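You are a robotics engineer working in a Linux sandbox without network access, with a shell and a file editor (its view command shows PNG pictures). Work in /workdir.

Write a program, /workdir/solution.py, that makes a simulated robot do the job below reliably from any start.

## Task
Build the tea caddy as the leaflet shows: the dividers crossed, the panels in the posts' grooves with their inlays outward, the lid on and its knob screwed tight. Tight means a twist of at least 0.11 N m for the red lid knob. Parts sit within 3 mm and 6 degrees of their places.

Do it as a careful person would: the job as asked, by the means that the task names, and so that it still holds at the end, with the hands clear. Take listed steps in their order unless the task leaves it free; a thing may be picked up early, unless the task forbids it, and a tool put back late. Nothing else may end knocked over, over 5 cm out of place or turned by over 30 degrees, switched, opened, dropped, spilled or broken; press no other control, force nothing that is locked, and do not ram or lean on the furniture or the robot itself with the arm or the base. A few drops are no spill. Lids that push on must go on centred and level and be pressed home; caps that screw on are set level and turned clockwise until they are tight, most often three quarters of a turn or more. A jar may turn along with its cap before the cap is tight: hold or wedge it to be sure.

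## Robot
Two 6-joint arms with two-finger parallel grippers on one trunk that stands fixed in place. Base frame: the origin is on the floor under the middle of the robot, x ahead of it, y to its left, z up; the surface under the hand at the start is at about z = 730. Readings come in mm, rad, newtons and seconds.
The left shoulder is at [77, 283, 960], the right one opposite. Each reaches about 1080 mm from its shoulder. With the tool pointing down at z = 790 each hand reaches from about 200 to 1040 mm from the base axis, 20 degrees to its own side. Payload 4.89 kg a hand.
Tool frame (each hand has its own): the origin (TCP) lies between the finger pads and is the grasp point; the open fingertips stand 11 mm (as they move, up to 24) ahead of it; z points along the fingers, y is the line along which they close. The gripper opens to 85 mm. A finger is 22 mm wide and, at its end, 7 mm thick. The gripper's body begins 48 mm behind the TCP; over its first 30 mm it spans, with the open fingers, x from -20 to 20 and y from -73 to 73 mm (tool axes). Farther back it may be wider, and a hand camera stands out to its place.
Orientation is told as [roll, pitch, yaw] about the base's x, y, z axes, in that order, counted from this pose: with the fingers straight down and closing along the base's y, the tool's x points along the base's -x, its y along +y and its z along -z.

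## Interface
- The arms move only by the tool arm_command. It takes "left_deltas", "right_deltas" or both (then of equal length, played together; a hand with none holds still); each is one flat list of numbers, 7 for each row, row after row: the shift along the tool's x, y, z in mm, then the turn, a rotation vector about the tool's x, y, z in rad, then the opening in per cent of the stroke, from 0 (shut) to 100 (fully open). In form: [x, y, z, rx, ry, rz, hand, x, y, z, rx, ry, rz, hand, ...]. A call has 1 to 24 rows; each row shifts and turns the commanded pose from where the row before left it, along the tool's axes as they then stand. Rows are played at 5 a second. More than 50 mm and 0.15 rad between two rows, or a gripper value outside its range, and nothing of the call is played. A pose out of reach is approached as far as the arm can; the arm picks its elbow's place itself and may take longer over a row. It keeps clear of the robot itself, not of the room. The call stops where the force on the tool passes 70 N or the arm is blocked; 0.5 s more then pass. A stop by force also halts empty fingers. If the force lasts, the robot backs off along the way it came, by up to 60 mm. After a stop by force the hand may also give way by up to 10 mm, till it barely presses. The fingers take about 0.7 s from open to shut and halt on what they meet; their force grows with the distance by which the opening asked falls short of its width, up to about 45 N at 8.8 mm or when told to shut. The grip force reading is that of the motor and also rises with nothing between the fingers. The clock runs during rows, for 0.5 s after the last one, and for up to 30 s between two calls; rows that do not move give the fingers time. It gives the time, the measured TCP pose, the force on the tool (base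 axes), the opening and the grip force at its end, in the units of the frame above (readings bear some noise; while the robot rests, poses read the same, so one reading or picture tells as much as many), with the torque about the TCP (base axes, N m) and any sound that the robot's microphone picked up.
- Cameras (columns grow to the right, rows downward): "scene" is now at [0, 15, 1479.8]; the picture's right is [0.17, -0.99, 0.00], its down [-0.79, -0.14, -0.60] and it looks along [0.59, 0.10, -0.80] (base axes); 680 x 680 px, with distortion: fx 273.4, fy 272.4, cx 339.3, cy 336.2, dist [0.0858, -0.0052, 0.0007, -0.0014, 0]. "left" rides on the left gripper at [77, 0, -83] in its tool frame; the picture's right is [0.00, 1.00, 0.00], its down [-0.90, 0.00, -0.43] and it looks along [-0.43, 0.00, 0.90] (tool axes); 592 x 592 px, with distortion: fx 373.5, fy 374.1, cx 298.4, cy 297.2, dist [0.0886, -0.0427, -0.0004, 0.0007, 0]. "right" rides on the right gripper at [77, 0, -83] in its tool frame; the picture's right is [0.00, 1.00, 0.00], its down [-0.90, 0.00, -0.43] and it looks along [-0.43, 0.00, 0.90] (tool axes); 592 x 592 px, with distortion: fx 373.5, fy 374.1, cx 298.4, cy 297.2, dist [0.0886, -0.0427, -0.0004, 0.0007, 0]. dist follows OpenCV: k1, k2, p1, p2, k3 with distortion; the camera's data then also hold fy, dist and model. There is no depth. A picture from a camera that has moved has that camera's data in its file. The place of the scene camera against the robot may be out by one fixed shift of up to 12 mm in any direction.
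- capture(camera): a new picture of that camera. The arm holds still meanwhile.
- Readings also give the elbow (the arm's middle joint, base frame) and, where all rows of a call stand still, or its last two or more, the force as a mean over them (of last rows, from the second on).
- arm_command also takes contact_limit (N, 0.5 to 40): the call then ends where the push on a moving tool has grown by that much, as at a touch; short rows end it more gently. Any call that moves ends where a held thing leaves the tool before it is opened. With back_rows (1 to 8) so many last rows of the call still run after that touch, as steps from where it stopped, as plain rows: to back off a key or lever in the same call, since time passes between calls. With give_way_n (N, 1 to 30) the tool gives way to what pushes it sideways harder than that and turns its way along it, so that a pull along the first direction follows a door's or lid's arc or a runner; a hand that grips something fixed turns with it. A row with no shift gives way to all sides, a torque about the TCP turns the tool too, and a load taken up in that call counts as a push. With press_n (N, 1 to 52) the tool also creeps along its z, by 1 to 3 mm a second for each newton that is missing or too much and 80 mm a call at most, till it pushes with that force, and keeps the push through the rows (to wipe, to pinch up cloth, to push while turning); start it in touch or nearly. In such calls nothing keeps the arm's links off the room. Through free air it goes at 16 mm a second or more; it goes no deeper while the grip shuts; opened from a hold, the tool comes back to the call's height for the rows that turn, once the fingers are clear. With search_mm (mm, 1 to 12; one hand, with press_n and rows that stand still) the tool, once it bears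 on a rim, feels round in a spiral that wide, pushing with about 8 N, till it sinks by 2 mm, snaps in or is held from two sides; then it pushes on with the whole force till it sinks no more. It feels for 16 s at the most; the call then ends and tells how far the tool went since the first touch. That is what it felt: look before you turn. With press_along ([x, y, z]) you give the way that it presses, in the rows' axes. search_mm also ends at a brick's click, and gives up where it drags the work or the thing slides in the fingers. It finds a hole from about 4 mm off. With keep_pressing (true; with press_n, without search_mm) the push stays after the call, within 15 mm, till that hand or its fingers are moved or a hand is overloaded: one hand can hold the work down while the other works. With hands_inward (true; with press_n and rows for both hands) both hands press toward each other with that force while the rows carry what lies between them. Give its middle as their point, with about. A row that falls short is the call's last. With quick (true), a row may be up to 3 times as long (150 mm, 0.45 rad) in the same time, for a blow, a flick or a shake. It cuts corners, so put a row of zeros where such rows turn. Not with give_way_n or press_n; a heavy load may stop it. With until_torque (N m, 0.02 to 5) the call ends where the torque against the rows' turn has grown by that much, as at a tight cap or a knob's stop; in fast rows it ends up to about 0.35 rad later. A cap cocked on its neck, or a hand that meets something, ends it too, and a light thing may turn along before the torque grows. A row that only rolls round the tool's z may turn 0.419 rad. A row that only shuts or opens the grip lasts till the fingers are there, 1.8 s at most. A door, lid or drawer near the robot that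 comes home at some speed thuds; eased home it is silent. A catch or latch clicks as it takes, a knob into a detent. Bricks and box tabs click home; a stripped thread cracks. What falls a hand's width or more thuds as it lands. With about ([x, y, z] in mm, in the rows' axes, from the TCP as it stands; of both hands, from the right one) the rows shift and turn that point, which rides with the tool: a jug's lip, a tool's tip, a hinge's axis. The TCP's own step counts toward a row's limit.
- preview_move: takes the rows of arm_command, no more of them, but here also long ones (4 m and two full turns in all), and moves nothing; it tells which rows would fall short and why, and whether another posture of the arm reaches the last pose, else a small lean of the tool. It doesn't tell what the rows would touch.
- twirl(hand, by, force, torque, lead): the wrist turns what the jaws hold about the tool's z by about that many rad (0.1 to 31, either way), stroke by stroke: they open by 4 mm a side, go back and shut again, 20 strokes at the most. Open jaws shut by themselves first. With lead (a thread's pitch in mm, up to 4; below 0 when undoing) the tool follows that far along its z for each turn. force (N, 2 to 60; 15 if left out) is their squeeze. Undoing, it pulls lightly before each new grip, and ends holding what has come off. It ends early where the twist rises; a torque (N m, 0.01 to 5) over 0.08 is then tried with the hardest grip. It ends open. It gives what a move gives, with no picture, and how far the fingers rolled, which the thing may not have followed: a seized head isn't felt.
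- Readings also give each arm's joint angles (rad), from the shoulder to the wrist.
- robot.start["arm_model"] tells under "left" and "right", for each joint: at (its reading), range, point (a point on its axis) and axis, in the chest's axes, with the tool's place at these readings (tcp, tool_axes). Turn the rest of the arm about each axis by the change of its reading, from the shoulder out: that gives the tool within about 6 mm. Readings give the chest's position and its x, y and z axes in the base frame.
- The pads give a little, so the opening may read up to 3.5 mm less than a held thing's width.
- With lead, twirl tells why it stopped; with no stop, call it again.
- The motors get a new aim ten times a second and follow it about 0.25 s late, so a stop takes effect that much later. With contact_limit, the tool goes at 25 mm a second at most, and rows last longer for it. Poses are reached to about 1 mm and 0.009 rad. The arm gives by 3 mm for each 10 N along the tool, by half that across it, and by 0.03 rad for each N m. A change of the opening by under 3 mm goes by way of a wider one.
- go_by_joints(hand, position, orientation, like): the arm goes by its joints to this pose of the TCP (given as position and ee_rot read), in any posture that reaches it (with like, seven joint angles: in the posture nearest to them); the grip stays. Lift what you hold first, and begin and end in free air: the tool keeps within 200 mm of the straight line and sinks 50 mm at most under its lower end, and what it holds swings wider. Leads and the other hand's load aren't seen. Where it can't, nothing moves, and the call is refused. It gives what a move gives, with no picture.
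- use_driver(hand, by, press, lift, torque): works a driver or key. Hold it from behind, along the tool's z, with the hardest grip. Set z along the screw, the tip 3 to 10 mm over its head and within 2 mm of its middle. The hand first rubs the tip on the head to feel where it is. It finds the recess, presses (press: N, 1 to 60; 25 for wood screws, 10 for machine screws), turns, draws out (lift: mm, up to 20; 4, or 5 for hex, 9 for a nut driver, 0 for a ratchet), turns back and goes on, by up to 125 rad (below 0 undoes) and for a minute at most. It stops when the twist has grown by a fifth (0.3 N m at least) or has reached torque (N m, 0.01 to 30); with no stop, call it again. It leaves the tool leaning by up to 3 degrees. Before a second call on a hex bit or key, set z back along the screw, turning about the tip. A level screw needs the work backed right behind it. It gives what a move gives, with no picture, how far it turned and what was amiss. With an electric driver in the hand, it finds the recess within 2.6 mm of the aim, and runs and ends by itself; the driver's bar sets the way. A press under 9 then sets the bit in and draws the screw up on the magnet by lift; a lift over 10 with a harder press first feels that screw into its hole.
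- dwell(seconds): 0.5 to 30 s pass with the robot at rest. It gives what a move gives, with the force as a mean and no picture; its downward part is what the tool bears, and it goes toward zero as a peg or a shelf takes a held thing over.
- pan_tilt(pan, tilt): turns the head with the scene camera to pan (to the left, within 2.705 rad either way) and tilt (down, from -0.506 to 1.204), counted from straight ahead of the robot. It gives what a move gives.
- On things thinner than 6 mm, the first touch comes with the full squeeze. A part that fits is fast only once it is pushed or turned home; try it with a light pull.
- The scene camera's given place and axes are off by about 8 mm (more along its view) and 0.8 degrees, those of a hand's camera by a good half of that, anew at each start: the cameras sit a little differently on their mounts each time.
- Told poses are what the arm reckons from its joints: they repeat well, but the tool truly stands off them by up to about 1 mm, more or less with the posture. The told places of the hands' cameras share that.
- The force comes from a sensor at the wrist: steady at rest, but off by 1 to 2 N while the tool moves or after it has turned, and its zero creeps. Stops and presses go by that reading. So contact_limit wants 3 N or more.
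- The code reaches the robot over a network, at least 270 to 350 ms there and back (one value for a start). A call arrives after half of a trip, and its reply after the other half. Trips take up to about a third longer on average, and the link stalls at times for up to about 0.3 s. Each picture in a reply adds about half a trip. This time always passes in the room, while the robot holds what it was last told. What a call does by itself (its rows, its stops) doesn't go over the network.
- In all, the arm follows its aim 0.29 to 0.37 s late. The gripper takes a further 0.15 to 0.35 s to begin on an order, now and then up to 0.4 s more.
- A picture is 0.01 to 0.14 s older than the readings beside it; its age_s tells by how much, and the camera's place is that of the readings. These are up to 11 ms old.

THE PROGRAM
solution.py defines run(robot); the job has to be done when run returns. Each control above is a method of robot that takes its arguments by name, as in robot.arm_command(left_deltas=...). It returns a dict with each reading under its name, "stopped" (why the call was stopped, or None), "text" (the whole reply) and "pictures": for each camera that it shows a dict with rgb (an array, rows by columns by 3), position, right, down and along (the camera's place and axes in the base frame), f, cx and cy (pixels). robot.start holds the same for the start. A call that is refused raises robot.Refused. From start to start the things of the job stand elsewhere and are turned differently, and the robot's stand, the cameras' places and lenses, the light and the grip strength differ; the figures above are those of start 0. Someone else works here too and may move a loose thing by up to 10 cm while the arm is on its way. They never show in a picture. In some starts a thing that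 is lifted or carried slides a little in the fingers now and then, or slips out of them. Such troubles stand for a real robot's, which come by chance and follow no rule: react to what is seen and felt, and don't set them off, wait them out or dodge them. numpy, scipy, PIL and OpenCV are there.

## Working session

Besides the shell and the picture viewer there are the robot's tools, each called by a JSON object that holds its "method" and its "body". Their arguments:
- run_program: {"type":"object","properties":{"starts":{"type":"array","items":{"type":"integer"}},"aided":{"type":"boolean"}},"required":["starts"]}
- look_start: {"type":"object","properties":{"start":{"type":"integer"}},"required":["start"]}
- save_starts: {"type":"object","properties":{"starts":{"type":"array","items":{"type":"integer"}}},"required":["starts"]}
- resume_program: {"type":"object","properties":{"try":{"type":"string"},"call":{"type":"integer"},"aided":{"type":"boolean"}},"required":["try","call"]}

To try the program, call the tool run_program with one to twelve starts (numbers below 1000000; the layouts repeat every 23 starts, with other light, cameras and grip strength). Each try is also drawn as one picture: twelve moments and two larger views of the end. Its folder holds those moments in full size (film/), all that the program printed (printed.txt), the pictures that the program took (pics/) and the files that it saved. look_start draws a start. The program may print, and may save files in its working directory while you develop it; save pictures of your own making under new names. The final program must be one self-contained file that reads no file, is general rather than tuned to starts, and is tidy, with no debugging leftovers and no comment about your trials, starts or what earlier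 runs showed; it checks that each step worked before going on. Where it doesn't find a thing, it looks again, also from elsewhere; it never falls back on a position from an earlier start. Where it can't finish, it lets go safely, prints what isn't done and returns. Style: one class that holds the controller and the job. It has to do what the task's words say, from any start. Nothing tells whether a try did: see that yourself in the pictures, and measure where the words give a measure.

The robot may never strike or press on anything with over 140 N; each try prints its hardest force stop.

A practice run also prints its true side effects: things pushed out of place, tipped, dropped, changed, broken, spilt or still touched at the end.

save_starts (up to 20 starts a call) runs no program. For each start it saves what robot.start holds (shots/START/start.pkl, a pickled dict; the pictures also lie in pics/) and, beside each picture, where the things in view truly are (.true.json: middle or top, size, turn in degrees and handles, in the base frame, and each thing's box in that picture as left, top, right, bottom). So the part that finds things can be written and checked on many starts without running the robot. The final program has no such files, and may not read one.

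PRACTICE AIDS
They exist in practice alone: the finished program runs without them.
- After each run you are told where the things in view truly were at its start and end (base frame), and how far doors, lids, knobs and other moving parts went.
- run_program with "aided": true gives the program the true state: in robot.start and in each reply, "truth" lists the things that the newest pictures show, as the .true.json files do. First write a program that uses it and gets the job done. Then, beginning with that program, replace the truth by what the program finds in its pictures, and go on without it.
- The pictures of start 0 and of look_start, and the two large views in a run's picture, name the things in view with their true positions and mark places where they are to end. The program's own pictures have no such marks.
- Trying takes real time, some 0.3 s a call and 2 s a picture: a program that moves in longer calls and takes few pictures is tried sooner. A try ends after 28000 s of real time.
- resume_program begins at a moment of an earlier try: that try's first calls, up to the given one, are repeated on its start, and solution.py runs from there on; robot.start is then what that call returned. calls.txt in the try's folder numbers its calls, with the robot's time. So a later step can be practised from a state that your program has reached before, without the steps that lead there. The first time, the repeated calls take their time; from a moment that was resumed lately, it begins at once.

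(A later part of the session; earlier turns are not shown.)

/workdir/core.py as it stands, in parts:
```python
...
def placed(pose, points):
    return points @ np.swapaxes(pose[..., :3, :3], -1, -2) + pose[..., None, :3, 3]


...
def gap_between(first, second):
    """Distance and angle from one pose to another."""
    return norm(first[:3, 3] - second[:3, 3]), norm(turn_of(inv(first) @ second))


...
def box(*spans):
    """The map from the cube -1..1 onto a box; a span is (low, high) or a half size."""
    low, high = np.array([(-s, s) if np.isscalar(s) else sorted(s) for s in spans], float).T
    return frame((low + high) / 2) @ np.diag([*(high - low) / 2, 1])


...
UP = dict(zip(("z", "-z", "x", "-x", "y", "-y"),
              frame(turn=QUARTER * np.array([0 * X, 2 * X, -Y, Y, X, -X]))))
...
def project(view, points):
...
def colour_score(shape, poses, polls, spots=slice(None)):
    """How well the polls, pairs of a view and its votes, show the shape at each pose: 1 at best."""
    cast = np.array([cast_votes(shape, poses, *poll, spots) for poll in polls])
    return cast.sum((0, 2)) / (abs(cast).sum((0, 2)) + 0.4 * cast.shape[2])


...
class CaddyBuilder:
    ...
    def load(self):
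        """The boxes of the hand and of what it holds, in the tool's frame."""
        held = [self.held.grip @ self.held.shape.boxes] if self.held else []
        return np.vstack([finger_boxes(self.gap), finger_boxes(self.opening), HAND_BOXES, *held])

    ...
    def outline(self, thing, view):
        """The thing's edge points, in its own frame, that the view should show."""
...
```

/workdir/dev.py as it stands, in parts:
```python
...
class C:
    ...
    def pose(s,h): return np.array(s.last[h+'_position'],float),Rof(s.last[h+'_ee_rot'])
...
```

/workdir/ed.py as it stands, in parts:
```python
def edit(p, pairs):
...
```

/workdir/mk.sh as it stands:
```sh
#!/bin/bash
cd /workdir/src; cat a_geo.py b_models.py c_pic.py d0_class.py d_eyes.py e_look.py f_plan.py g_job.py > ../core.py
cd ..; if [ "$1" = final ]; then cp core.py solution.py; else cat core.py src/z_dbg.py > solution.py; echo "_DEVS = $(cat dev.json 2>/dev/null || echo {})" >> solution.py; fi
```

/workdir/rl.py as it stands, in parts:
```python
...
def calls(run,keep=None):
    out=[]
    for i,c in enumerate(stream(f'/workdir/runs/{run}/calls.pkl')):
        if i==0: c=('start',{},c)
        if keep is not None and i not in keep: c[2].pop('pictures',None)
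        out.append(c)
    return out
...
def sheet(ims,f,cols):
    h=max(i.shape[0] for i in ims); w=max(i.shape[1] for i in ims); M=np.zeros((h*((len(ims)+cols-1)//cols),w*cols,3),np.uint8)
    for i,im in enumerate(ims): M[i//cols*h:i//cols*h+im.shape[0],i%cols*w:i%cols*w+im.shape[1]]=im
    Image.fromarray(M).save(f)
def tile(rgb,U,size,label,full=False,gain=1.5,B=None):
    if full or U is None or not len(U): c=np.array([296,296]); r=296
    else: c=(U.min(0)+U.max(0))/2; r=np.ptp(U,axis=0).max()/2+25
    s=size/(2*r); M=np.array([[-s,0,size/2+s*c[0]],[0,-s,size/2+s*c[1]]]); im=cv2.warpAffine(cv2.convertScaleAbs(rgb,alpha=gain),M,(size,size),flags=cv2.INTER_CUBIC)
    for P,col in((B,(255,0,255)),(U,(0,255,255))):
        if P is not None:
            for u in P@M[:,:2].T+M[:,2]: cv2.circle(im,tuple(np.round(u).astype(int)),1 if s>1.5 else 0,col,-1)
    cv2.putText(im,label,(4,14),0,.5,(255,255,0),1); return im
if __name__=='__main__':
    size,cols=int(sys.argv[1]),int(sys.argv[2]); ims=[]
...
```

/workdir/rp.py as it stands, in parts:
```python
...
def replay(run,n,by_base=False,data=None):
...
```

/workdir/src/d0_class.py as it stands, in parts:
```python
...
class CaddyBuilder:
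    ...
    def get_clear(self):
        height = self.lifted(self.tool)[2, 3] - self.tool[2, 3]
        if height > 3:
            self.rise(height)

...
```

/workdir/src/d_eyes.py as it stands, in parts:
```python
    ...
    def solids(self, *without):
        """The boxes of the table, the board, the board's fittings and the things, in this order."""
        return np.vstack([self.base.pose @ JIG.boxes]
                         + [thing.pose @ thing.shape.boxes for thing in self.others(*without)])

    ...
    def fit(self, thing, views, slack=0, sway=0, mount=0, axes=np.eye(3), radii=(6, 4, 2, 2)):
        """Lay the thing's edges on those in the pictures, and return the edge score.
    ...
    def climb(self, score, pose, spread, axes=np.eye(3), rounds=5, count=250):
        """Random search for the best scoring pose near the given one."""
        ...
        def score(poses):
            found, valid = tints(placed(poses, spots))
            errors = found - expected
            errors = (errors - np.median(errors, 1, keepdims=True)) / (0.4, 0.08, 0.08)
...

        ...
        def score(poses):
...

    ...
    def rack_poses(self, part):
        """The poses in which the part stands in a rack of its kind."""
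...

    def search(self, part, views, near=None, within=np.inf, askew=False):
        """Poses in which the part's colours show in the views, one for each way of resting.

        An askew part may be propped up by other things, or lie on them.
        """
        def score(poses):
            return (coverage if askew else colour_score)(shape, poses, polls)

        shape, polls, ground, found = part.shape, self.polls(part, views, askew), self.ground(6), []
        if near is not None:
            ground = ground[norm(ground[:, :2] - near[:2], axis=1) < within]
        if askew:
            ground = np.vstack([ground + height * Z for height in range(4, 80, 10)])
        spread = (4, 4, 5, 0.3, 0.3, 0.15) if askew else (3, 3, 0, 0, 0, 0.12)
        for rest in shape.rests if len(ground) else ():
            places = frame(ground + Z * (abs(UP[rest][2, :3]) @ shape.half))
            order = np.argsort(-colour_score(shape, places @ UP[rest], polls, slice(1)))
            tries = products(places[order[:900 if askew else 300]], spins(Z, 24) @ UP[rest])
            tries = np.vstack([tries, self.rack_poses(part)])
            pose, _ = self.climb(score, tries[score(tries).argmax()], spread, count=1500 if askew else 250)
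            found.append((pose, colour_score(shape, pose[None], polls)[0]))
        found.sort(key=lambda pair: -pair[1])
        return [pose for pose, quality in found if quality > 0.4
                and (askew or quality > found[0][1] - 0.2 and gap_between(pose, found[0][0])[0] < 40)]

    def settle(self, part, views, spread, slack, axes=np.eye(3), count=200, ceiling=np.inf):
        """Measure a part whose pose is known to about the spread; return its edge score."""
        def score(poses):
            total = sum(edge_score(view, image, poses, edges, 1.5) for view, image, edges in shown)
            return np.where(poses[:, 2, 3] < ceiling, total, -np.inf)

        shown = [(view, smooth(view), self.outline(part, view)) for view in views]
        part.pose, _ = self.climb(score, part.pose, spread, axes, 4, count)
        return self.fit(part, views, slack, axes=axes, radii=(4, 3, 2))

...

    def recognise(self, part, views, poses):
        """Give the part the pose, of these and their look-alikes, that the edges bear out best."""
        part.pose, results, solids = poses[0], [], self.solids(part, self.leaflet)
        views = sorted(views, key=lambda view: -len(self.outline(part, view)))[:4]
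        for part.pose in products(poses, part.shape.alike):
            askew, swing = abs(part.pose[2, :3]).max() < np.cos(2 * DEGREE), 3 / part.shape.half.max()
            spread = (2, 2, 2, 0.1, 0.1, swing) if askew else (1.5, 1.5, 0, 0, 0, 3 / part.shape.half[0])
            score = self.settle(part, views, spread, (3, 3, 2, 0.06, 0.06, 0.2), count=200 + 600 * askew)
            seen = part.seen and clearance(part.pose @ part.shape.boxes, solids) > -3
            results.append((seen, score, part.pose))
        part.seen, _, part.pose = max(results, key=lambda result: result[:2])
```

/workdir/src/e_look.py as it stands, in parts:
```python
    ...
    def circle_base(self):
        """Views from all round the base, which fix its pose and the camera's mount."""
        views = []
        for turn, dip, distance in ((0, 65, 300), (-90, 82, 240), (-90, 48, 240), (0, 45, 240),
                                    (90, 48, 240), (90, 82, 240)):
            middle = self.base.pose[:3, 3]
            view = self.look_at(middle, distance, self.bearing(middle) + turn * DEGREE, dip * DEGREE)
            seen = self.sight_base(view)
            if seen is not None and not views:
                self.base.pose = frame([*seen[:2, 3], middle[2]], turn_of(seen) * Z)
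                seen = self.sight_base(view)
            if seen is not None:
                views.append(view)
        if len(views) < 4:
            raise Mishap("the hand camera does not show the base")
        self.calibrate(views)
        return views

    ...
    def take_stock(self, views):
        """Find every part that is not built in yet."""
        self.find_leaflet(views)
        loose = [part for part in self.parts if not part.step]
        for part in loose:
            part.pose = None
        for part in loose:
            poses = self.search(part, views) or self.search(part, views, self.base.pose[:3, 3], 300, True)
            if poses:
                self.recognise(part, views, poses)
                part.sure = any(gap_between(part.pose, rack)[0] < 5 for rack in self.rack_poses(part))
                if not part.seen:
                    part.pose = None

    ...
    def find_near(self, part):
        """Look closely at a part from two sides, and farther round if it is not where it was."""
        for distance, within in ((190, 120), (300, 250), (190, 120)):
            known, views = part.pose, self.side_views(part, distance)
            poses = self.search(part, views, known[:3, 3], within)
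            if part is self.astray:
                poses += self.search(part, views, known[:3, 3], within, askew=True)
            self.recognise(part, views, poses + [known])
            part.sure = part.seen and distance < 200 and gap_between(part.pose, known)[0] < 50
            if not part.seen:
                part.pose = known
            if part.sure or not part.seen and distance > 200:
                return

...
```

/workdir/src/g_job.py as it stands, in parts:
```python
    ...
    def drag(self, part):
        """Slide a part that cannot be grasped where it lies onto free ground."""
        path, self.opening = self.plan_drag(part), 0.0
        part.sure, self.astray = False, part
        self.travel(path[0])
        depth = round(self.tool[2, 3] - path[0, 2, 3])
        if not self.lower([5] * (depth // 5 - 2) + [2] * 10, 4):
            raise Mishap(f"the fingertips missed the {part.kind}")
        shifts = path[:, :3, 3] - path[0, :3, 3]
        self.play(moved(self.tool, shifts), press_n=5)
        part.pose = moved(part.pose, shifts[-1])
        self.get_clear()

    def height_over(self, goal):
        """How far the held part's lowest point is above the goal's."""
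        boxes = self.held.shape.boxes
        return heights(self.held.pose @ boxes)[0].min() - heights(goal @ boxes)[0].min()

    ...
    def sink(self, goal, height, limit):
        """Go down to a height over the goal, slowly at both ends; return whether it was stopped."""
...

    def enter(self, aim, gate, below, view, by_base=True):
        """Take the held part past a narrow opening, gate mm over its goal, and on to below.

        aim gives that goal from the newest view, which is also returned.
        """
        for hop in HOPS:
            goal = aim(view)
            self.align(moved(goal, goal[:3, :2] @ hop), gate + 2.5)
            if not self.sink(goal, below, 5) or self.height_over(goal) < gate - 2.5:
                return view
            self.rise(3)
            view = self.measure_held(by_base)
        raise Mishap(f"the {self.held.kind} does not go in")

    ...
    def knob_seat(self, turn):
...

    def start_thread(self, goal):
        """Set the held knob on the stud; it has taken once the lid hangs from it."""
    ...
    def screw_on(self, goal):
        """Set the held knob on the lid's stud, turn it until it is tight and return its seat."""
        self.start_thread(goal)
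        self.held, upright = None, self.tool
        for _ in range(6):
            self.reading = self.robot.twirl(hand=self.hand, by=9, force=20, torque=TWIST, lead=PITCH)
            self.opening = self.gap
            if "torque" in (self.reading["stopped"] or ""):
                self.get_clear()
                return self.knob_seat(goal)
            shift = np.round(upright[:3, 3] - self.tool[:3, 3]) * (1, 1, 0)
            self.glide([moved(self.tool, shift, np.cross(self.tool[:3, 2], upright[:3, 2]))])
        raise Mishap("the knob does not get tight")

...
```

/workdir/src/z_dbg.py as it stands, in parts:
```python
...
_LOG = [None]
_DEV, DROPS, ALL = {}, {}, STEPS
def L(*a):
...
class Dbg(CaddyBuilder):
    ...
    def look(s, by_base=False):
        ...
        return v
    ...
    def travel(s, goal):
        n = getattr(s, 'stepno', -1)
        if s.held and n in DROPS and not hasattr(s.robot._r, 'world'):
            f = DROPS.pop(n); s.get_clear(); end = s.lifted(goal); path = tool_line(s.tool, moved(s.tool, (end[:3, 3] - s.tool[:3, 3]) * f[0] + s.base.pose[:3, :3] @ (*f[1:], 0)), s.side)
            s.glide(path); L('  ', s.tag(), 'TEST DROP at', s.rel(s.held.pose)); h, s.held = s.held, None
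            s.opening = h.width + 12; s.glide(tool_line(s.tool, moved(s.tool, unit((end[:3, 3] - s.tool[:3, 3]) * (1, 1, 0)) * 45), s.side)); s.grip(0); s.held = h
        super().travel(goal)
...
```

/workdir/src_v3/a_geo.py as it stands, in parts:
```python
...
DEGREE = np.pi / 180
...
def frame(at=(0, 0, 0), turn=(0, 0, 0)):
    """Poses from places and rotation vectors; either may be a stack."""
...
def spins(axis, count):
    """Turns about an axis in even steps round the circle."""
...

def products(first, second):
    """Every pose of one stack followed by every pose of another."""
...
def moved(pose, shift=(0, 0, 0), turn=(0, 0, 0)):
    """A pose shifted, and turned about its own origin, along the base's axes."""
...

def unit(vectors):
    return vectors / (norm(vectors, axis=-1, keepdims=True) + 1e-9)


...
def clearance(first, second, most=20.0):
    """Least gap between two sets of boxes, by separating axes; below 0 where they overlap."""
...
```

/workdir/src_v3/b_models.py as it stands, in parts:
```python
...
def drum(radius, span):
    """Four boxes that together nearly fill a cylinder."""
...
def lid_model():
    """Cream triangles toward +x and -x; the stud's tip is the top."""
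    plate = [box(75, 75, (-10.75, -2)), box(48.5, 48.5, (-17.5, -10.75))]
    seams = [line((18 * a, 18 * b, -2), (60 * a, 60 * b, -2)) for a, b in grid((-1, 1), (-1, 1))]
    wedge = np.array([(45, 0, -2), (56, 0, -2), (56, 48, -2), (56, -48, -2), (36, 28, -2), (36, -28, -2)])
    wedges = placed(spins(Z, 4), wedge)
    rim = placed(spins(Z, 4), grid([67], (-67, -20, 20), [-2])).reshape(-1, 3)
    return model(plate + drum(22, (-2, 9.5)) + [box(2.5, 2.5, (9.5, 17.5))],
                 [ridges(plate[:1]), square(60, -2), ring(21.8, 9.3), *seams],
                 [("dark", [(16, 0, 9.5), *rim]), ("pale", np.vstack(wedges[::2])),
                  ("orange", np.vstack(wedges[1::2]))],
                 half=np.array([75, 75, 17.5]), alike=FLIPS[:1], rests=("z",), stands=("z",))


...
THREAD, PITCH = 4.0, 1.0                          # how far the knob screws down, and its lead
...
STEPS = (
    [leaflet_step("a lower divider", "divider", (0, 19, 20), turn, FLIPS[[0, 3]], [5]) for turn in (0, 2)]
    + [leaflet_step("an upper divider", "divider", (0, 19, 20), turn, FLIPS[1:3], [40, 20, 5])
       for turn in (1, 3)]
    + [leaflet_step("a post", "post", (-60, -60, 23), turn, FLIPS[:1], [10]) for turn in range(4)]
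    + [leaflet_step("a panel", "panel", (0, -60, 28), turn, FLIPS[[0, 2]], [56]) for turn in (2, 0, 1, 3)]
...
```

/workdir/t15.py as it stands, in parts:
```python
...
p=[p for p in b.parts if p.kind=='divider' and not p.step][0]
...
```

View /workdir/m1.png

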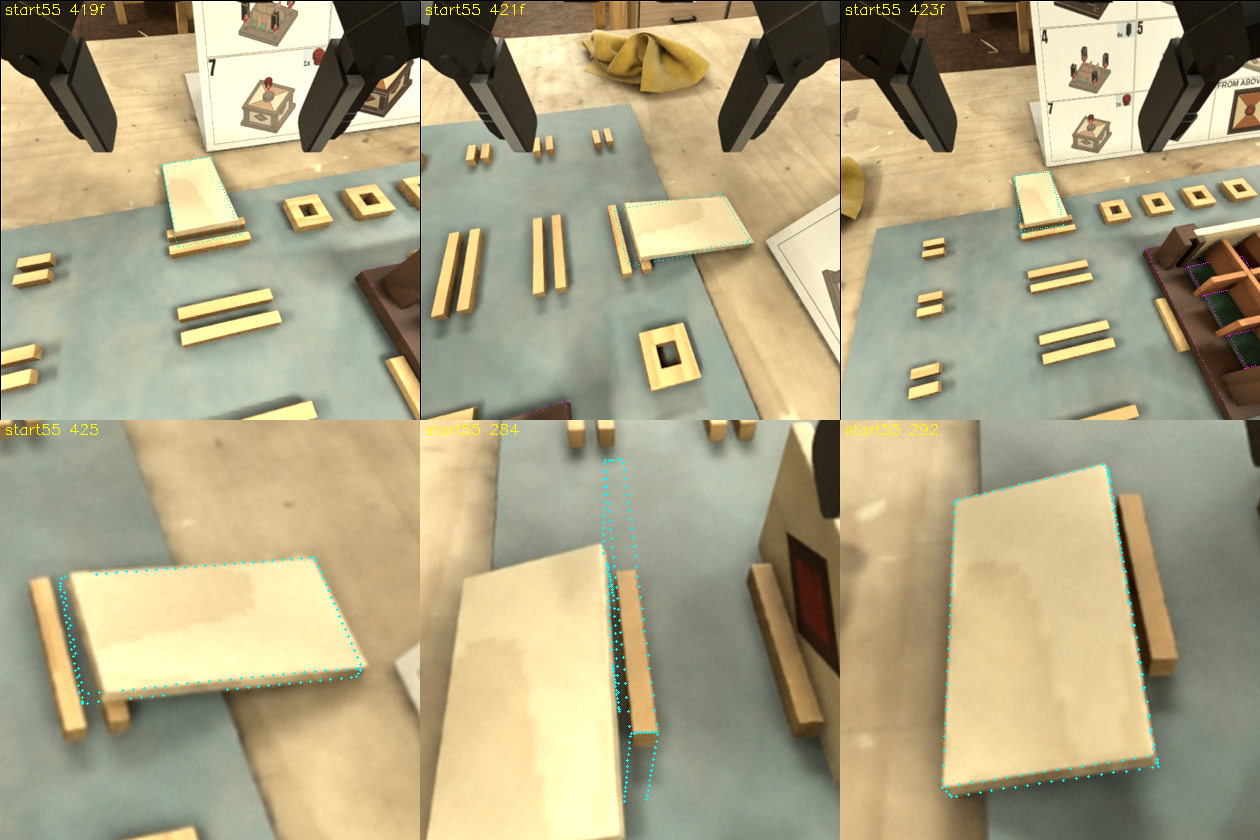

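```bash
cd /workdir; cat > t20.py <<'E'
"""benchmark of find on real pictures: python3 t20.py [seeds] [case numbers]"""
from rp import *
from core import *
import time, json
CASES=[tuple(c) for c in json.load(open('cases.json'))]
def setup(run,ns,kind):
    D=load(run,set(ns)); b,_=replay(run,ns[-1],False,D); views=[]; truth=[]
    for n in ns:
        b2,v=replay(run,n,False,D); views.append(v); truth+=b2.truth or []
    return b,views,truth
def astray(b,kind,at):
    return min([p for p in b.parts if p.kind==kind and not p.step],key=lambda p:1e4 if p.pose is None else norm(p.pose[:3,3]-at))
if __name__=='__main__':
    seeds=int(sys.argv[1]) if len(sys.argv)>1 else 3; ims=[]
    for i,(run,ns,kind,at,within) in enumerate(CASES):
        if len(sys.argv)>2 and str(i) not in sys.argv[2:]: continue
        b,views,truth=setup(run,ns,kind); at=np.array(at,float); p=astray(b,kind,at); known=p.pose; b.astray=p; out=[]; t=time.time()
        for seed in range(seeds):
            b.random=np.random.default_rng(seed); p.pose=known
            b.identify(p,views,within)
            e=norm(p.pose[:3,3]-at); out.append('%s%.1f'%('' if p.seen else '!',e))
        print(i,run,ns,kind,' '.join(out),'up',p.pose[2,:3],'%.1fs'%((time.time()-t)/seeds),flush=True)
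        for v in views[:2]: ims.append(tile(v.image,project(v,placed(p.pose,b.outline(p,v)[:,:3])),320,'%d #%d'%(i,v.n),gain=1.2))
    sheet(ims,'m1.png',4)
E
python3 - <<'E'
from rl import *
import json
def tr(run,n,kind,near):
    C=calls(run,set()); T=[t for t in C[n][2]['truth'] if kind in t['name']]
    return [(t['centre'],t['yaw'],t['tilt']) for t in T if 3<t['tilt']%180<177]
for a in [('015_start55',282,'panel',0),('015_start55',292,'panel',0),('015_start55',421,'panel',0),('015_start55',382,'panel',0),('014_start55',339,'panel',0),('012_start15',246,'divider',0)]: print(a,tr(*a))
E
cat t15.py | head -20
```

```text
('015_start55', 282, 'panel', 0) [([794.0, 381.0, 748.0], -136.0, 107)]
('015_start55', 292, 'panel', 0) [([794.0, 381.0, 748.0], -136.0, 107)]
('015_start55', 421, 'panel', 0) [([1009.0, 188.0, 744.0], 136.0, 90)]
('015_start55', 382, 'panel', 0) [([784.0, 388.0, 742.0], -135.0, 90)]
('014_start55', 339, 'panel', 0) [([932.0, 255.0, 750.0], -135.0, 106)]
('012_start15', 246, 'divider', 0) [([654.0, 129.0, 745.0], 133.0, 101)]
from rp import *
from core import *
import time
D=load('012_start15',{244,246})
b,v1=replay('012_start15',244,False,D); b,v2=replay('012_start15',246,False,D)
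p=[p for p in b.parts if p.kind=='divider' and not p.step][0]
print([t for t in b.truth if 'divider' in t['name']][-1])
views=[v1,v2]; near=placed(b.base.pose,np.array([[160,38,0]]))[0]; ims=[]
T=frame((654,129,745),133*DEGREE*Z)@frame(turn=101*DEGREE*X); pl=b.polls(p,views,True); print(colour_score(p.shape,T[None],pl),coverage(p.shape,T[None],pl)*1e6,[cast_votes(p.shape,T[None],*q).round(1) for q in pl])
oc=b.climb
def cl(score,pose,*a,**k):
    r=oc(score,pose,*a,**k)
    if k.get('count')==1500: print('climb',pose[:3,3],r[0][:3,3],r[0][2,:3],r[1]*1e6,colour_score(p.shape,r[0][None],pl))
    return r
pass
for seed in range(5):
    b.random=np.random.default_rng(seed); t=time.time()
    P=b.search(p,views,near,120); Q=b.search(p,views,near,120,True); t1=time.time()
    pl=b.polls(p,views,True)
    for q in P+Q: print('  ',q[:3,3],q[2,:3],colour_score(p.shape,q[None],pl))
```

```bash
cd /workdir; cat > cases.json <<'E'
[["015_start55",[282,284],"panel",[794,381,748],120],
 ["015_start55",[286,288],"panel",[794,381,748],250],
 ["015_start55",[290,292],"panel",[794,381,748],120],
 ["015_start55",[419,421],"panel",[1009,188,744],120],
 ["015_start55",[423,425],"panel",[1009,188,744],250],
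 ["014_start55",[337,339],"panel",[932,255,750],120],
 ["012_start15",[244,246],"divider",[654,129,745],400]]
E
cat > e.py <<'E'
from ed import edit
edit('d_eyes.py', [(('    def recognise(', None), '''    def recognise(self, part, views, poses):
        """Give the part the pose, of these and their look-alikes, that the edges bear out best.

        Unless it then stands clearly upright or flat, the fit is shaken out of false minima.
        """
        def rated(score):
            depth = -clearance(part.pose @ part.shape.boxes, solids, 0)
            return Record(pose=part.pose, seen=part.seen and depth < 3, score=score - 3 * max(depth - 1, 0))

        def better(best, other):
            return other if (other.seen, other.score) > (best.seen, best.score) else best

        part.pose, solids, swing = poses[0], self.solids(part, self.leaflet), 3 / part.shape.half.max()
        views = sorted(views, key=lambda view: -len(self.outline(part, view)))[:4]
        best = Record(seen=False, score=-np.inf)
        for part.pose in products(poses, part.shape.alike):
            spread = (1.5, 1.5, 0, 0, 0, 3 / part.shape.half[0])
            if is_askew(part.pose):
                spread = (2, 2, 2, 0.1, 0.1, swing)
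            best = better(best, rated(self.settle(part, views, spread, (3, 3, 2, 0.06, 0.06, 0.2))))
        for shake in np.linspace(2, 0.5, 40) if is_askew(best.pose) or not best.seen else ():
            alike = part.shape.alike[self.random.integers(len(part.shape.alike))]
            shift, turn = self.random.normal(size=(2, 3)) * shake
            part.pose = moved(best.pose, 2.5 * shift, 1.5 * swing * turn) @ alike
            self.fit(part, views, (10, 10, 10, 0.3, 0.3, 0.3), radii=(10, 7, 5, 3))
            best = better(best, rated(self.fit(part, views, (3, 3, 3, 0.1, 0.1, 0.1), radii=(3, 2))))
        part.pose, part.seen = best.pose, best.seen

    def identify(self, part, views, within):
        """Find the part in the views, within a distance from where it was."""
        known = part.pose
        poses = self.search(part, views, known[:3, 3], within)
        if part is self.astray:
            poses += self.search(part, views, known[:3, 3], within, askew=True)
        self.recognise(part, views, poses + [known])
'''),
(('''        for rest in shape.rests if len(ground) else ():''', '''    def settle('''), '''        for rest in shape.rests if len(ground) else ():
            places = frame(ground + Z * (abs(UP[rest][2, :3]) @ shape.half))
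            order = np.argsort(-colour_score(shape, places @ UP[rest], polls, slice(1)))
            tries = products(places[order[:900 if askew else 300]], spins(Z, 24) @ UP[rest])
            pose, _ = self.climb(score, tries[score(tries).argmax()], spread, count=1500 if askew else 250)
            found.append(pose)
        found = np.reshape([*found, *self.rack_poses(part)], (-1, 4, 4))
        found = found[norm(found[:, :2, 3] - near[:2], axis=1) < within + 20]
        if not len(found):
            return []
        quality = colour_score(shape, found, polls)
        apart = norm(found[:, :3, 3] - found[quality.argmax(), :3, 3], axis=1)
        rivals = askew | (quality > quality.max() - 0.2) & (apart < 60)
        return [found[i] for i in np.argsort(-quality) if quality[i] > 0.4 and rivals[i]]

'''),
('''        if near is not None:
            ground = ground[norm(ground[:, :2] - near[:2], axis=1) < within]
''','''        ground = ground[norm(ground[:, :2] - near[:2], axis=1) < within]
'''),
('def search(self, part, views, near=None, within=np.inf, askew=False):','def search(self, part, views, near, within, askew=False):')])
edit('a_geo.py', [('def unit(vectors):', '''def is_askew(pose):
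    """Whether none of the pose's axes is plumb."""
    return abs(pose[2, :3]).max() < np.cos(2 * DEGREE)


def unit(vectors):''')])
edit('e_look.py', [('''            poses = self.search(part, views, known[:3, 3], within)
            if part is self.astray:
                poses += self.search(part, views, known[:3, 3], within, askew=True)
            self.recognise(part, views, poses + [known])
''','''            self.identify(part, views, within)
'''),
('''            poses = self.search(part, views) or self.search(part, views, self.base.pose[:3, 3], 300, True)
''','''            middle = self.base.pose[:3, 3]
            poses = self.search(part, views, middle, np.inf) or self.search(part, views, middle, 300, True)
''')])
E
python3 e.py && ./mk.sh && OMP_NUM_THREADS=1 python3 t20.py 4
```

```text
0 015_start55 [282, 284] panel 0.7 0.7 0.7 0.7 up [0.   0.96 0.29] 1.9s
1 015_start55 [286, 288] panel 0.9 0.8 0.8 0.9 up [0.   0.96 0.28] 1.9s
2 015_start55 [290, 292] panel 0.9 0.9 0.9 0.9 up [0.   0.96 0.29] 2.0s
3 015_start55 [419, 421] panel 1.2 1.2 1.2 1.2 up [0.19 0.98 0.  ] 2.0s
4 015_start55 [423, 425] panel 0.2 0.2 0.2 0.2 up [0.19 0.98 0.  ] 2.0s
5 014_start55 [337, 339] panel 0.7 0.7 0.7 0.7 up [ 0.01 -0.96 -0.27] 1.9s
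6 012_start15 [244, 246] divider 0.9 0.9 0.9 0.8 up [-0.01  0.98 -0.18] 2.5s
```

```bash
cd /workdir; cat > e.py <<'E'
from ed import edit
edit('g_job.py', [('if not self.sink(goal, below, 5) or self.height_over(goal) < gate - 2.5:','if not self.sink(goal, below, 5) or self.height_over(goal) < max(gate - 6, gate / 2):'),
('''        self.start_thread(goal)
''','''        if gap_between(self.held.pose, self.knob_seat(goal))[0] > THREAD + 1:
            self.start_thread(goal)
'''),
('''                self.get_clear()
                return self.knob_seat(goal)
''','''                self.get_clear()
                self.settle(self.lid, [self.look(by_base=True)], (3, 3, 0, 0, 0, 0.15),
                            (1, 1, 0.3, 0.003, 0.003, 0.02), count=1500)
                return self.knob_seat(goal)
'''),
('''        self.held, upright = None, self.tool
''','''        self.held, upright = None, self.tool
''')])
edit('b_models.py', [('''plate + drum(22, (-2, 9.5)) + [box(2.5, 2.5, (9.5, 17.5))],''','''plate + drum(22, (-2, 9.5)),'''),
('''Cream triangles toward +x and -x; the stud's tip is the top.''','''Cream triangles toward +x and -x; the thin stud on the boss is left out.''')])
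edit('z_dbg.py', [("if s.held and n in DROPS and not hasattr(s.robot._r, 'world'):", "if s.held and n in DROPS and not MOCK:"),
("_DEV, DROPS, ALL = {}, {}, STEPS","_DEV, DROPS, ALL, MOCK = {}, {}, STEPS, False")])
E
python3 e.py; ./mk.sh; grep -n "world\|import\|stud" mock.py | head -20; cat t16.py | head -40
```

```text
1:import sys,json,pickle,time
2:from solution import *
3:import solution as S
32:    def world(s,without=None):
54:            W=s.world(s.held); n=int(norm(r[:3])/.5)+1 if contact_limit else 1
75:                        if clearance(P@PARTS[p.kind].boxes,s.world(p)[2:],9)>8 and clearance(P@PARTS[p.kind].boxes,s.world(p),3)>-.1 and q[1]>-150: break
from t7 import *
from rl import tile,sheet
n=int(sys.argv[1]); ims=[]
for spec in sys.argv[2:]:
    kind,prop=spec.split(':')
    m,k=setup(n); m.mount=np.eye(4)
    L=[(p,q) for p,q in zip([p for p in k.parts if p.kind=='divider'],[q for q in m.parts if q.kind=='divider'])]
    for (p,q),st in zip(L[:3],STEPS): p.pose=q.pose=p.goal=m.B@st.poses[0]; p.step=st
    p=[p for p in k.parts if p.kind==kind][-1]; q=[p for p in m.parts if p.kind==kind][-1]
    q.pose=m.B@PROPS[prop]
    while clearance(q.pose@p.shape.boxes,k.solids(p))<-.2: q.pose=moved(q.pose,.3*Z)
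    p.pose=moved(q.pose,(30,-20,10)); p.pose[:3,:3]=np.eye(3); k.astray=p; t=time.time()
    k.look_round=lambda: print('LOOK ROUND')
    vs=[]; o=k.side_views; k.side_views=lambda *a: (vs.append(o(*a)),vs[-1])[1]
    if len(sys.argv)==3:
        o2=k.search
        def se(*a,**kw):
            r=o2(*a,**kw); print('search',kw,[(P[:3,3]-q.pose[:3,3],P[2,:3]) for P in r]); pl=k.polls(p,a[1],True); print(colour_score(p.shape,q.pose[None],pl)); sheet([v.image[::-2,::-2] for v in a[1]]+[cv2.cvtColor(((w[p.shape.colours[0]].astype(float)[::-1,::-1]+1)*127).astype(np.uint8),cv2.COLOR_GRAY2RGB) for v,w in pl],'m1.png',4); return r
        k.search=se
    k.find(p); print(spec,'sure',p.sure,'err',(p.pose-q.pose)[:3,3],'ang %.1f'%(min(gap_between(p.pose@a,q.pose)[1] for a in FLIPS)/DEGREE),'views',2*len(vs),'%.1fs'%(time.time()-t),'true clearance %.1f'%clearance(q.pose@p.shape.boxes,k.solids(p)))
    v=vs[-1][0]; ims.append(tile(v.image,project(v,placed(p.pose,k.outline(p,v)[:,:3])),300,spec,gain=1.2))
    p.pose=q.pose; t=time.time(); st=[s for s in STEPS if s.kind==kind][-1]; mv=k.plan([p],m.B@st.poses)
    if mv: print('   grasp w',mv.width,'lean %.0f'%(lean_of(p.pose@mv.reach)/DEGREE),'to',(inv(m.B)@mv.target)[:3,3],mv.target[2,:3],'%.1fs'%(time.time()-t))
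    else:
        try: path=k.plan_drag(p); print('   drag',(inv(m.B)@path[[0,-1]])[:,:3,3].ravel(),'%.1fs'%(time.time()-t))
        except Exception as e: print('   ',e,'%.1fs'%(time.time()-t))
sheet(ims,'m2.png',4)
```

```bash
cd /workdir; (OMP_NUM_THREADS=1 timeout 400 python3 t16.py 4 panel:lean divider:top post:onbase lid:top divider:lean post:top knob:top > /tmp/t16.txt 2>&1 &) ; cp dev.json dev_keep.json; echo '{"any":{"drops":{"1":[0.8,0,0]}}}' > dev.json; ./mk.sh; cp dev_keep.json dev.json; OMP_NUM_THREADS=1 timeout 200 python3 mock.py 7 | tail -5; grep -A6 "TEST" /tmp/mock7.txt | cut -c1-200; ./mk.sh; cat /tmp/t16.txt
```

```text
The caddy is built.
7 sim 721 s, 393 calls, cpu 66, picks 20, minc 99.0 14
   #70 t115 cpu26 TEST DROP at [ 79.06 -46.62  93.25] [ 0.09 -0.08 -0.03]
      #74 t123 cpu26 play 27 {'contact_limit': 7} F [0, 0, 0] gap 5.060381316613707 stopped: the force on the tool changed by as much as was asked held [ 0.04 -0.05 15.86] [ 0.03 -0.03 -0.01]
     #81 t131 cpu27 recognise divider 4 [135.03 -42.07  19.57] [  -0.02   -0.21 -179.94] up [0. 0. 1.] seen True 
   #81 t131 cpu27 pick divider [135.03 -42.07  19.57] [  -0.02   -0.21 -179.94] final w 5.0 tcp [ 0. -0. 26.] lean 0>0 roll 1>3 reach 421>551
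     #83 t135 cpu28 track divider [ 0.15 -0.11 -0.04] [-0.06  0.01 -0.13] seen True  n 172 q 0.44 
      #85 t139 cpu28 play 7 {'contact_limit': 7} F [0, 0, 0] gap 19.0  tool [0. 0. 0.] [0. 0. 0.]
      #86 t140 cpu28 gap 5.056747488928585
panel:lean sure True err [-0.1  -0.04  0.28] ang 0.4 views 2 2.4s true clearance -0.0
   drag [-10.    98.    26.44 -40.    98.    26.44] 0.2s
divider:top sure True err [-0.05  0.08  0.28] ang 0.8 views 2 2.7s true clearance 1.1
   grasp w 40.0 lean 45 to [-325.   139.    39.5] [-1.  0.  0.] 0.5s
LOOK ROUND
post:onbase sure False err [ 30. -20.  10.] ang 100.6 views 4 8.5s true clearance -0.2
   grasp w 22.0 lean 45 to [160. -62.  17.] [0. 0. 1.] 0.2s
LOOK ROUND
lid:top sure False err [ 30. -20.  10.] ang 108.2 views 4 5.9s true clearance -0.0
   drag [  5.    10.   213.25 175.    10.   213.25] 0.3s
divider:lean sure True err [-0.06 -0.01  0.2 ] ang 0.6 views 2 3.0s true clearance 1.0
   drag [-10.    98.    22.03 -38.98 105.76  22.03] 0.2s
LOOK ROUND
post:top sure False err [ 30. -20.  10.] ang 108.2 views 4 5.8s true clearance -0.2
   grasp w 22.0 lean 45 to [160. -62.  17.] [0. 0. 1.] 0.2s
knob:top sure True err [ 1.53 -0.44 -2.53] ang 109.1 views 2 2.3s true clearance 0.1
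   grasp w 30.0 lean 47 to [160. -62.  -1.] [0. 0. 1.] 0.2s
```

{"method": "run_program", "body": {"starts": [50,53,51,55,58,57], "aided": true}}

```text
start 50: the program ran to its end; ended at 1248 s after 578 calls; force stops 0; side effects: none; picture: runs/016_start50/film.png
truly, at the start (base frame, mm): grooved corner post middle [858.0, 64.0, 772.0], turned -118.0 degrees; inlaid side panel middle [824.0, 371.0, 767.0], turned -135.0 degrees; slotted divider middle [923.0, 470.0, 759.0], turned -135.0 degrees; grooved corner post middle [632.0, 304.0, 763.0], turned -64.0 degrees; inlaid side panel middle [872.0, 323.0, 767.0], turned -135.0 degrees; slotted divider middle [971.0, 422.0, 759.0], turned -135.0 degrees; grooved corner post middle [522.0, -58.0, 772.0], turned -74.0 degrees; inlaid side panel middle [920.0, 275.0, 767.0], turned -135.0 degrees; slotted divider middle [1019.0, 374.0, 759.0], turned -135.0 degrees; grooved corner post middle [467.0, -25.0, 772.0], turned 35.0 degrees; inlaid side panel middle [968.0, 227.0, 767.0], turned -135.0 degrees; slotted divider middle [1067.0, 326.0, 759.0], turned -135.0 degrees; veneered caddy lid middle [694.0, -92.0, 756.0], turned 48.0 degrees; red lid knob middle [437.0, -106.0, 745.0], turned -164.0 degrees; caddy base middle [739.0, 194.0, 749.0], turned -135.0 degrees; caddy parts board middle [767.0, 166.0, 740.0], turned -135.0 degrees
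truly, at the end (base frame, mm): grooved corner post middle [654.0, 195.0, 778.0], turned -45.0 degrees; grooved corner post middle [739.0, 280.0, 778.0], turned -135.0 degrees; inlaid side panel middle [696.0, 237.0, 783.0], turned -135.0 degrees; inlaid side panel middle [696.0, 153.0, 783.0], turned -46.0 degrees; grooved corner post middle [739.0, 109.0, 778.0], turned 45.0 degrees; veneered caddy lid middle [740.0, 194.0, 822.0], turned 45.0 degrees; red lid knob middle [740.0, 194.0, 848.0], turned -159.0 degrees; rough oak board middle [679.0, -651.0, 791.0], turned 45.0 degrees
a lower divider: the divider slipped out of the fingers
a post: the post slipped out of the fingers
a panel: the panel slipped out of the fingers
the lid: the lid slipped out of the fingers
the knob: the knob slipped out of the fingers
The caddy is built.

start 53: the program ran to its end; ended at 1376 s after 694 calls; force stops 0; side effects: caddy knob on the floor; pressed on flatbed with the arm or base; picture: runs/016_start53/film.png
truly, at the start (base frame, mm): grooved corner post middle [930.0, -575.0, 763.0], turned 127.0 degrees; inlaid side panel middle [895.0, -270.0, 767.0], turned -180.0 degrees; slotted divider middle [1035.0, -270.0, 759.0], turned -180.0 degrees; grooved corner post middle [799.0, -207.0, 763.0], turned -49.0 degrees; inlaid side panel middle [895.0, -338.0, 767.0], turned -180.0 degrees; slotted divider middle [1035.0, -338.0, 759.0], turned -180.0 degrees; grooved corner post middle [556.0, -462.0, 772.0], turned -84.0 degrees; inlaid side panel middle [895.0, -406.0, 767.0], turned -180.0 degrees; slotted divider middle [1035.0, -406.0, 759.0], turned -180.0 degrees; grooved corner post middle [645.0, -202.0, 763.0], turned 163.0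 degrees; inlaid side panel middle [895.0, -474.0, 767.0], turned -180.0 degrees; slotted divider middle [1035.0, -474.0, 759.0], turned -180.0 degrees; veneered caddy lid middle [329.0, -302.0, 756.0], turned 110.0 degrees; red lid knob middle [435.0, -464.0, 754.0], turned -6.0 degrees; caddy leaflet middle [662.0, -722.0, 863.0], turned 180.0 degrees; caddy base middle [710.0, -335.0, 749.0], turned -180.0 degrees
truly, at the end (base frame, mm): grooved corner post middle [650.0, -395.0, 778.0], turned 0.0 degrees; inlaid side panel middle [896.0, -332.0, 793.0], turned 90.0 degrees; slotted divider middle [710.0, -316.0, 775.0], turned -180.0 degrees; grooved corner post middle [650.0, -275.0, 778.0], turned -90.0 degrees; inlaid side panel middle [650.0, -335.0, 783.0], turned -90.0 degrees; slotted divider middle [710.0, -354.0, 775.0], turned -180.0 degrees; inlaid side panel middle [710.0, -274.0, 783.0], turned -180.0 degrees; slotted divider middle [729.0, -335.0, 775.0], turned 90.0 degrees; grooved corner post middle [770.0, -275.0, 778.0], turned 179.0 degrees; veneered caddy lid middle [710.0, -335.0, 822.0], turned -180.0 degrees; red lid knob middle [706.0, -5.0, 15.0], turned 6.0 degrees; caddy base middle [710.0, -335.0, 749.0], turned -180.0 degrees; caddy parts board middle [710.0, -375.0, 740.0], turned -180.0 degrees
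a lower divider: the divider slipped out of the fingers
a post: the post slipped out of the fingers
a panel: the panel slipped out of the fingers
a panel: the panel slipped out of the fingers
a panel: the panel slipped out of the fingers
a panel: no panel was in sight
a panel: no panel was in sight
a panel: stopped in row 8 (right hand): the arm was blocked (forearm on something outside); the commanded pose is now the measured one
a panel: stopped in row 2 (right hand): the arm was blocked (forearm on something outside); the commanded pose is now the measured one
SKIP gave up on a panel
the lid: the lid slipped out of the fingers
the knob: the knob slipped out of the fingers
the knob: no knob was in sight
the knob: stopped in row 8 (right hand): the arm was blocked; the commanded pose is now the measured one
the knob: stopped in row 2 (right hand): the arm was blocked (forearm on something outside); the commanded pose is now the measured one
the knob: stopped in row 2 (right hand): the arm was blocked; the commanded pose is now the measured one
the knob: no knob was in sight
SKIP gave up on the knob
Not done: a panel, the knob

start 51: the program ran to its end; ended at 1431 s after 642 calls; force stops 0; side effects: none; picture: runs/016_start51/film.png
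truly, at the start (base frame, mm): grooved corner post middle [631.0, 255.0, 763.0], turned 167.0 degrees; inlaid side panel middle [824.0, 371.0, 767.0], turned -135.0 degrees; slotted divider middle [923.0, 470.0, 759.0], turned -135.0 degrees; grooved corner post middle [567.0, 156.0, 772.0], turned 35.0 degrees; inlaid side panel middle [872.0, 323.0, 767.0], turned -135.0 degrees; slotted divider middle [971.0, 422.0, 759.0], turned -135.0 degrees; grooved corner post middle [576.0, 244.0, 763.0], turned 88.0 degrees; inlaid side panel middle [920.0, 275.0, 767.0], turned -135.0 degrees; slotted divider middle [1019.0, 374.0, 759.0], turned -135.0 degrees; grooved corner post middle [490.0, 64.0, 772.0], turned 122.0 degrees; inlaid side panel middle [968.0, 227.0, 767.0], turned -135.0 degrees; slotted divider middle [1067.0, 326.0, 759.0], turned -135.0 degrees; veneered caddy lid middle [619.0, -103.0, 756.0], turned 9.0 degrees; red lid knob middle [474.0, 9.0, 754.0], turned -88.0 degrees; caddy base middle [739.0, 194.0, 749.0], turned -135.0 degrees
truly, at the end (base frame, mm): grooved corner post middle [740.0, 279.0, 778.0], turned -135.0 degrees; grooved corner post middle [654.0, 195.0, 778.0], turned -46.0 degrees; inlaid side panel middle [697.0, 237.0, 783.0], turned -136.0 degrees; inlaid side panel middle [697.0, 151.0, 783.0], turned 135.0 degrees; grooved corner post middle [738.0, 109.0, 778.0], turned 45.0 degrees; veneered caddy lid middle [739.0, 195.0, 822.0], turned 45.0 degrees; red lid knob middle [739.0, 195.0, 848.0], turned -125.0 degrees; rough oak board middle [679.0, -651.0, 791.0], turned 45.0 degrees
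an upper divider: the divider slipped out of the fingers
a post: the post slipped out of the fingers
a panel: the panel slipped out of the fingers
the knob: the knob slipped out of the fingers
The caddy is built.

start 55: the program ran to its end; ended at 442 s after 192 calls; force stops 1, the hardest at 70 N; side effects: caddy divider is still touched; picture: runs/016_start55/film.png
truly, at the start (base frame, mm): grooved corner post middle [760.0, -78.0, 763.0], turned -18.0 degrees; inlaid side panel middle [824.0, 371.0, 767.0], turned -135.0 degrees; slotted divider middle [923.0, 470.0, 759.0], turned -135.0 degrees; grooved corner post middle [899.0, 58.0, 763.0], turned -172.0 degrees; inlaid side panel middle [872.0, 323.0, 767.0], turned -135.0 degrees; slotted divider middle [971.0, 422.0, 759.0], turned -135.0 degrees; grooved corner post middle [713.0, 363.0, 763.0], turned -29.0 degrees; inlaid side panel middle [920.0, 275.0, 767.0], turned -135.0 degrees; slotted divider middle [1019.0, 374.0, 759.0], turned -135.0 degrees; grooved corner post middle [611.0, 219.0, 772.0], turned 136.0 degrees; inlaid side panel middle [968.0, 227.0, 767.0], turned -135.0 degrees; slotted divider middle [1067.0, 326.0, 759.0], turned -135.0 degrees; veneered caddy lid middle [585.0, 64.0, 756.0], turned -21.0 degrees; red lid knob middle [480.0, -13.0, 754.0], turned -129.0 degrees; caddy leaflet middle [951.0, -92.0, 863.0], turned -136.0 degrees; caddy base middle [739.0, 194.0, 749.0], turned -135.0 degrees
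truly, at the end (base frame, mm): grooved corner post middle [760.0, -78.0, 763.0], turned -18.0 degrees; inlaid side panel middle [824.0, 371.0, 767.0], turned -135.0 degrees; slotted divider middle [752.0, 181.0, 775.0], turned -135.0 degrees; grooved corner post middle [899.0, 58.0, 763.0], turned -172.0 degrees; inlaid side panel middle [872.0, 323.0, 767.0], turned -135.0 degrees; slotted divider middle [955.0, 444.0, 748.0], turned -156.0 degrees; grooved corner post middle [713.0, 363.0, 763.0], turned -29.0 degrees; inlaid side panel middle [920.0, 275.0, 767.0], turned -135.0 degrees; slotted divider middle [753.0, 208.0, 820.0], turned 135.0 degrees; grooved corner post middle [611.0, 219.0, 772.0], turned 136.0 degrees; inlaid side panel middle [968.0, 227.0, 767.0], turned -135.0 degrees; veneered caddy lid middle [586.0, 64.0, 756.0], turned -21.0 degrees; red lid knob middle [480.0, -13.0, 754.0], turned -129.0 degrees; caddy base middle [739.0, 194.0, 749.0], turned -135.0 degrees; caddy parts board middle [767.0, 166.0, 740.0], turned -135.0 degrees; caddy leaflet middle [951.0, -92.0, 863.0], turned -136.0 degrees
a lower divider: the divider slipped out of the fingers
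a lower divider: the divider slipped out of the fingers
a lower divider: the fingers missed the divider
a lower divider: the fingers missed the divider
a lower divider: the fingers missed the divider
a lower divider: the fingers missed the divider
a lower divider: the fingers missed the divider
a lower divider: the fingers missed the divider
SKIP gave up on a lower divider
ter(lambda view: self.across_slots(view, goal), gate, below + 2.5, view)
                                   ~~~~~~~~~~~~~~~~~^^^^^^^^^^^^
  File "solution.py", line 1415, in across_slots
    (x0, y0), (x1, y1) = ends
    ^^^^^^^^^^^^^^^^^^
ValueError: not enough values to unpack (expected 2, got 1)

start 58: the program ran to its end; ended at 1308 s after 602 calls; force stops 0; side effects: none; picture: runs/016_start58/film.png
truly, at the start (base frame, mm): grooved corner post middle [573.0, 219.0, 763.0], turned 40.0 degrees; inlaid side panel middle [824.0, 371.0, 767.0], turned -135.0 degrees; slotted divider middle [923.0, 470.0, 759.0], turned -135.0 degrees; grooved corner post middle [879.0, 45.0, 763.0], turned -119.0 degrees; inlaid side panel middle [872.0, 323.0, 767.0], turned -135.0 degrees; slotted divider middle [971.0, 422.0, 759.0], turned -135.0 degrees; grooved corner post middle [707.0, 372.0, 763.0], turned 37.0 degrees; inlaid side panel middle [920.0, 275.0, 767.0], turned -135.0 degrees; slotted divider middle [1019.0, 374.0, 759.0], turned -135.0 degrees; grooved corner post middle [578.0, 154.0, 772.0], turned -25.0 degrees; inlaid side panel middle [968.0, 227.0, 767.0], turned -135.0 degrees; slotted divider middle [1067.0, 326.0, 759.0], turned -135.0 degrees; veneered caddy lid middle [669.0, -58.0, 756.0], turned 31.0 degrees; red lid knob middle [421.0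, 4.0, 754.0], turned -119.0 degrees; caddy base middle [739.0, 194.0, 749.0], turned -135.0 degrees; caddy leaflet middle [931.0, -122.0, 863.0], turned -140.0 degrees
truly, at the end (base frame, mm): grooved corner post middle [740.0, 109.0, 778.0], turned 45.0 degrees; inlaid side panel middle [697.0, 236.0, 783.0], turned -135.0 degrees; slotted divider middle [827.0, 284.0, 772.0], turned -135.0 degrees; inlaid side panel middle [875.0, 325.0, 767.0], turned -134.0 degrees; slotted divider middle [972.0, 421.0, 759.0], turned -135.0 degrees; grooved corner post middle [655.0, 194.0, 778.0], turned -45.0 degrees; inlaid side panel middle [782.0, 152.0, 783.0], turned 45.0 degrees; slotted divider middle [1020.0, 373.0, 759.0], turned -135.0 degrees; grooved corner post middle [740.0, 279.0, 778.0], turned -135.0 degrees; inlaid side panel middle [969.0, 226.0, 767.0], turned -135.0 degrees; slotted divider middle [1068.0, 325.0, 759.0], turned -135.0 degrees; veneered caddy lid middle [739.0, 194.0, 822.0], turned 45.0 degrees; red lid knob middle [511.0, 69.0, 754.0], turned -129.0 degrees; rough oak board middle [679.0, -651.0, 791.0], turned 45.0 degrees
a lower divider: the divider slipped out of the fingers
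a lower divider: the divider has moved
a lower divider: the divider has moved
a lower divider: the divider has moved
a lower divider: the divider has moved
a lower divider: the divider has moved
SKIP gave up on a lower divider
a lower divider: the divider has moved
a lower divider: the divider has moved
a lower divider: the divider has moved
a lower divider: the divider has moved
a lower divider: the divider has moved
a lower divider: the divider has moved
SKIP gave up on a lower divider
an upper divider: the divider has moved
an upper divider: the divider has moved
an upper divider: the divider has moved
an upper divider: the divider has moved
an upper divider: the divider has moved
an upper divider: the fingertips missed the divider
SKIP gave up on an upper divider
an upper divider: the fingertips missed the divider
an upper divider: the divider has moved
an upper divider: the fingers missed the divider
an upper divider: the divider has moved
an upper divider: the divider has moved
an upper divider: the fingertips missed the divider
SKIP gave up on an upper divider
a panel: the fingers missed the panel
a panel: the fingers missed the panel
a panel: the fingers missed the panel
a panel: the fingers missed the panel
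a panel: the fingers missed the panel
a panel: the fingers missed the panel
a panel: the fingers missed the panel
a panel: the fingers missed the panel
a panel: the fingers missed the panel
a panel: the fingers missed the panel
a panel: the fingers missed the panel
a panel: the fingers missed the panel
a panel: the fingers missed the panel
SKIP gave up on a panel
a panel: the fingers missed the panel
a panel: the fingers missed the panel
a panel: the fingers missed the panel
a panel: the fingers missed the panel
a panel: the fingers missed the panel
a panel: the fingers missed the panel
SKIP gave up on a panel
the knob: the knob slipped out of the fingers
the knob: no way was found to grasp the knob
the knob: no way was found to grasp the knob
the knob: no way was found to grasp the knob
the knob: no way was found to grasp the knob
the knob: no way was found to grasp the knob
SKIP gave up on the knob
Not done: a lower divider, a lower divider, an upper divider, an upper divider, a panel, a panel, the knob

start 57: the program ran to its end; ended at 265 s after 117 calls; force stops 0; side effects: caddy divider is still touched; picture: runs/016_start57/film.png
truly, at the start (base frame, mm): grooved corner post middle [497.0, -493.0, 772.0], turned -11.0 degrees; inlaid side panel middle [895.0, -270.0, 767.0], turned -180.0 degrees; slotted divider middle [1035.0, -270.0, 759.0], turned -180.0 degrees; grooved corner post middle [518.0, -390.0, 772.0], turned 94.0 degrees; inlaid side panel middle [895.0, -338.0, 767.0], turned -180.0 degrees; slotted divider middle [1035.0, -338.0, 759.0], turned -180.0 degrees; grooved corner post middle [571.0, -562.0, 763.0], turned -104.0 degrees; inlaid side panel middle [895.0, -406.0, 767.0], turned -180.0 degrees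; slotted divider middle [1035.0, -406.0, 759.0], turned -180.0 degrees; grooved corner post middle [856.0, -370.0, 772.0], turned -84.0 degrees; inlaid side panel middle [895.0, -474.0, 767.0], turned -180.0 degrees; slotted divider middle [1035.0, -474.0, 759.0], turned -180.0 degrees; veneered caddy lid middle [488.0, -266.0, 756.0], turned 91.0 degrees; red lid knob middle [459.0, -422.0, 754.0], turned 81.0 degrees; caddy leaflet middle [603.0, -721.0, 863.0], turned -172.0 degrees; caddy parts board middle [710.0, -375.0, 740.0], turned -180.0 degrees
truly, at the end (base frame, mm): grooved corner post middle [497.0, -493.0, 772.0], turned -11.0 degrees; inlaid side panel middle [895.0, -270.0, 767.0], turned -180.0 degrees; slotted divider middle [892.0, -367.0, 757.0], turned -160.0 degrees; grooved corner post middle [518.0, -390.0, 772.0], turned 94.0 degrees; inlaid side panel middle [895.0, -335.0, 767.0], turned -180.0 degrees; slotted divider middle [710.0, -353.0, 775.0], turned -180.0 degrees; inlaid side panel middle [895.0, -409.0, 767.0], turned -180.0 degrees; slotted divider middle [730.0, -334.0, 820.0], turned 90.0 degrees; grooved corner post middle [851.0, -354.0, 772.0], turned -90.0 degrees; inlaid side panel middle [895.0, -474.0, 767.0], turned -180.0 degrees; veneered caddy lid middle [488.0, -266.0, 756.0], turned 91.0 degrees; red lid knob middle [459.0, -422.0, 754.0], turned 81.0 degrees; caddy base middle [710.0, -335.0, 749.0], turned -180.0 degrees; caddy parts board middle [710.0, -375.0, 740.0], turned -180.0 degrees; caddy leaflet middle [603.0, -721.0, 863.0], turned -172.0 degrees
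a lower divider: the divider slipped out of the fingers
a lower divider: no way was found to grasp the divider
a lower divider: no way was found to grasp the divider
a lower divider: no way was found to grasp the divider
a lower divider: no way was found to grasp the divider
a lower divider: no way was found to grasp the divider
SKIP gave up on a lower divider
ter(lambda view: self.across_slots(view, goal), gate, below + 2.5, view)
                                   ~~~~~~~~~~~~~~~~~^^^^^^^^^^^^
  File "solution.py", line 1415, in across_slots
    (x0, y0), (x1, y1) = ends
    ^^^^^^^^^^^^^^^^^^
ValueError: not enough values to unpack (expected 2, got 1)
```

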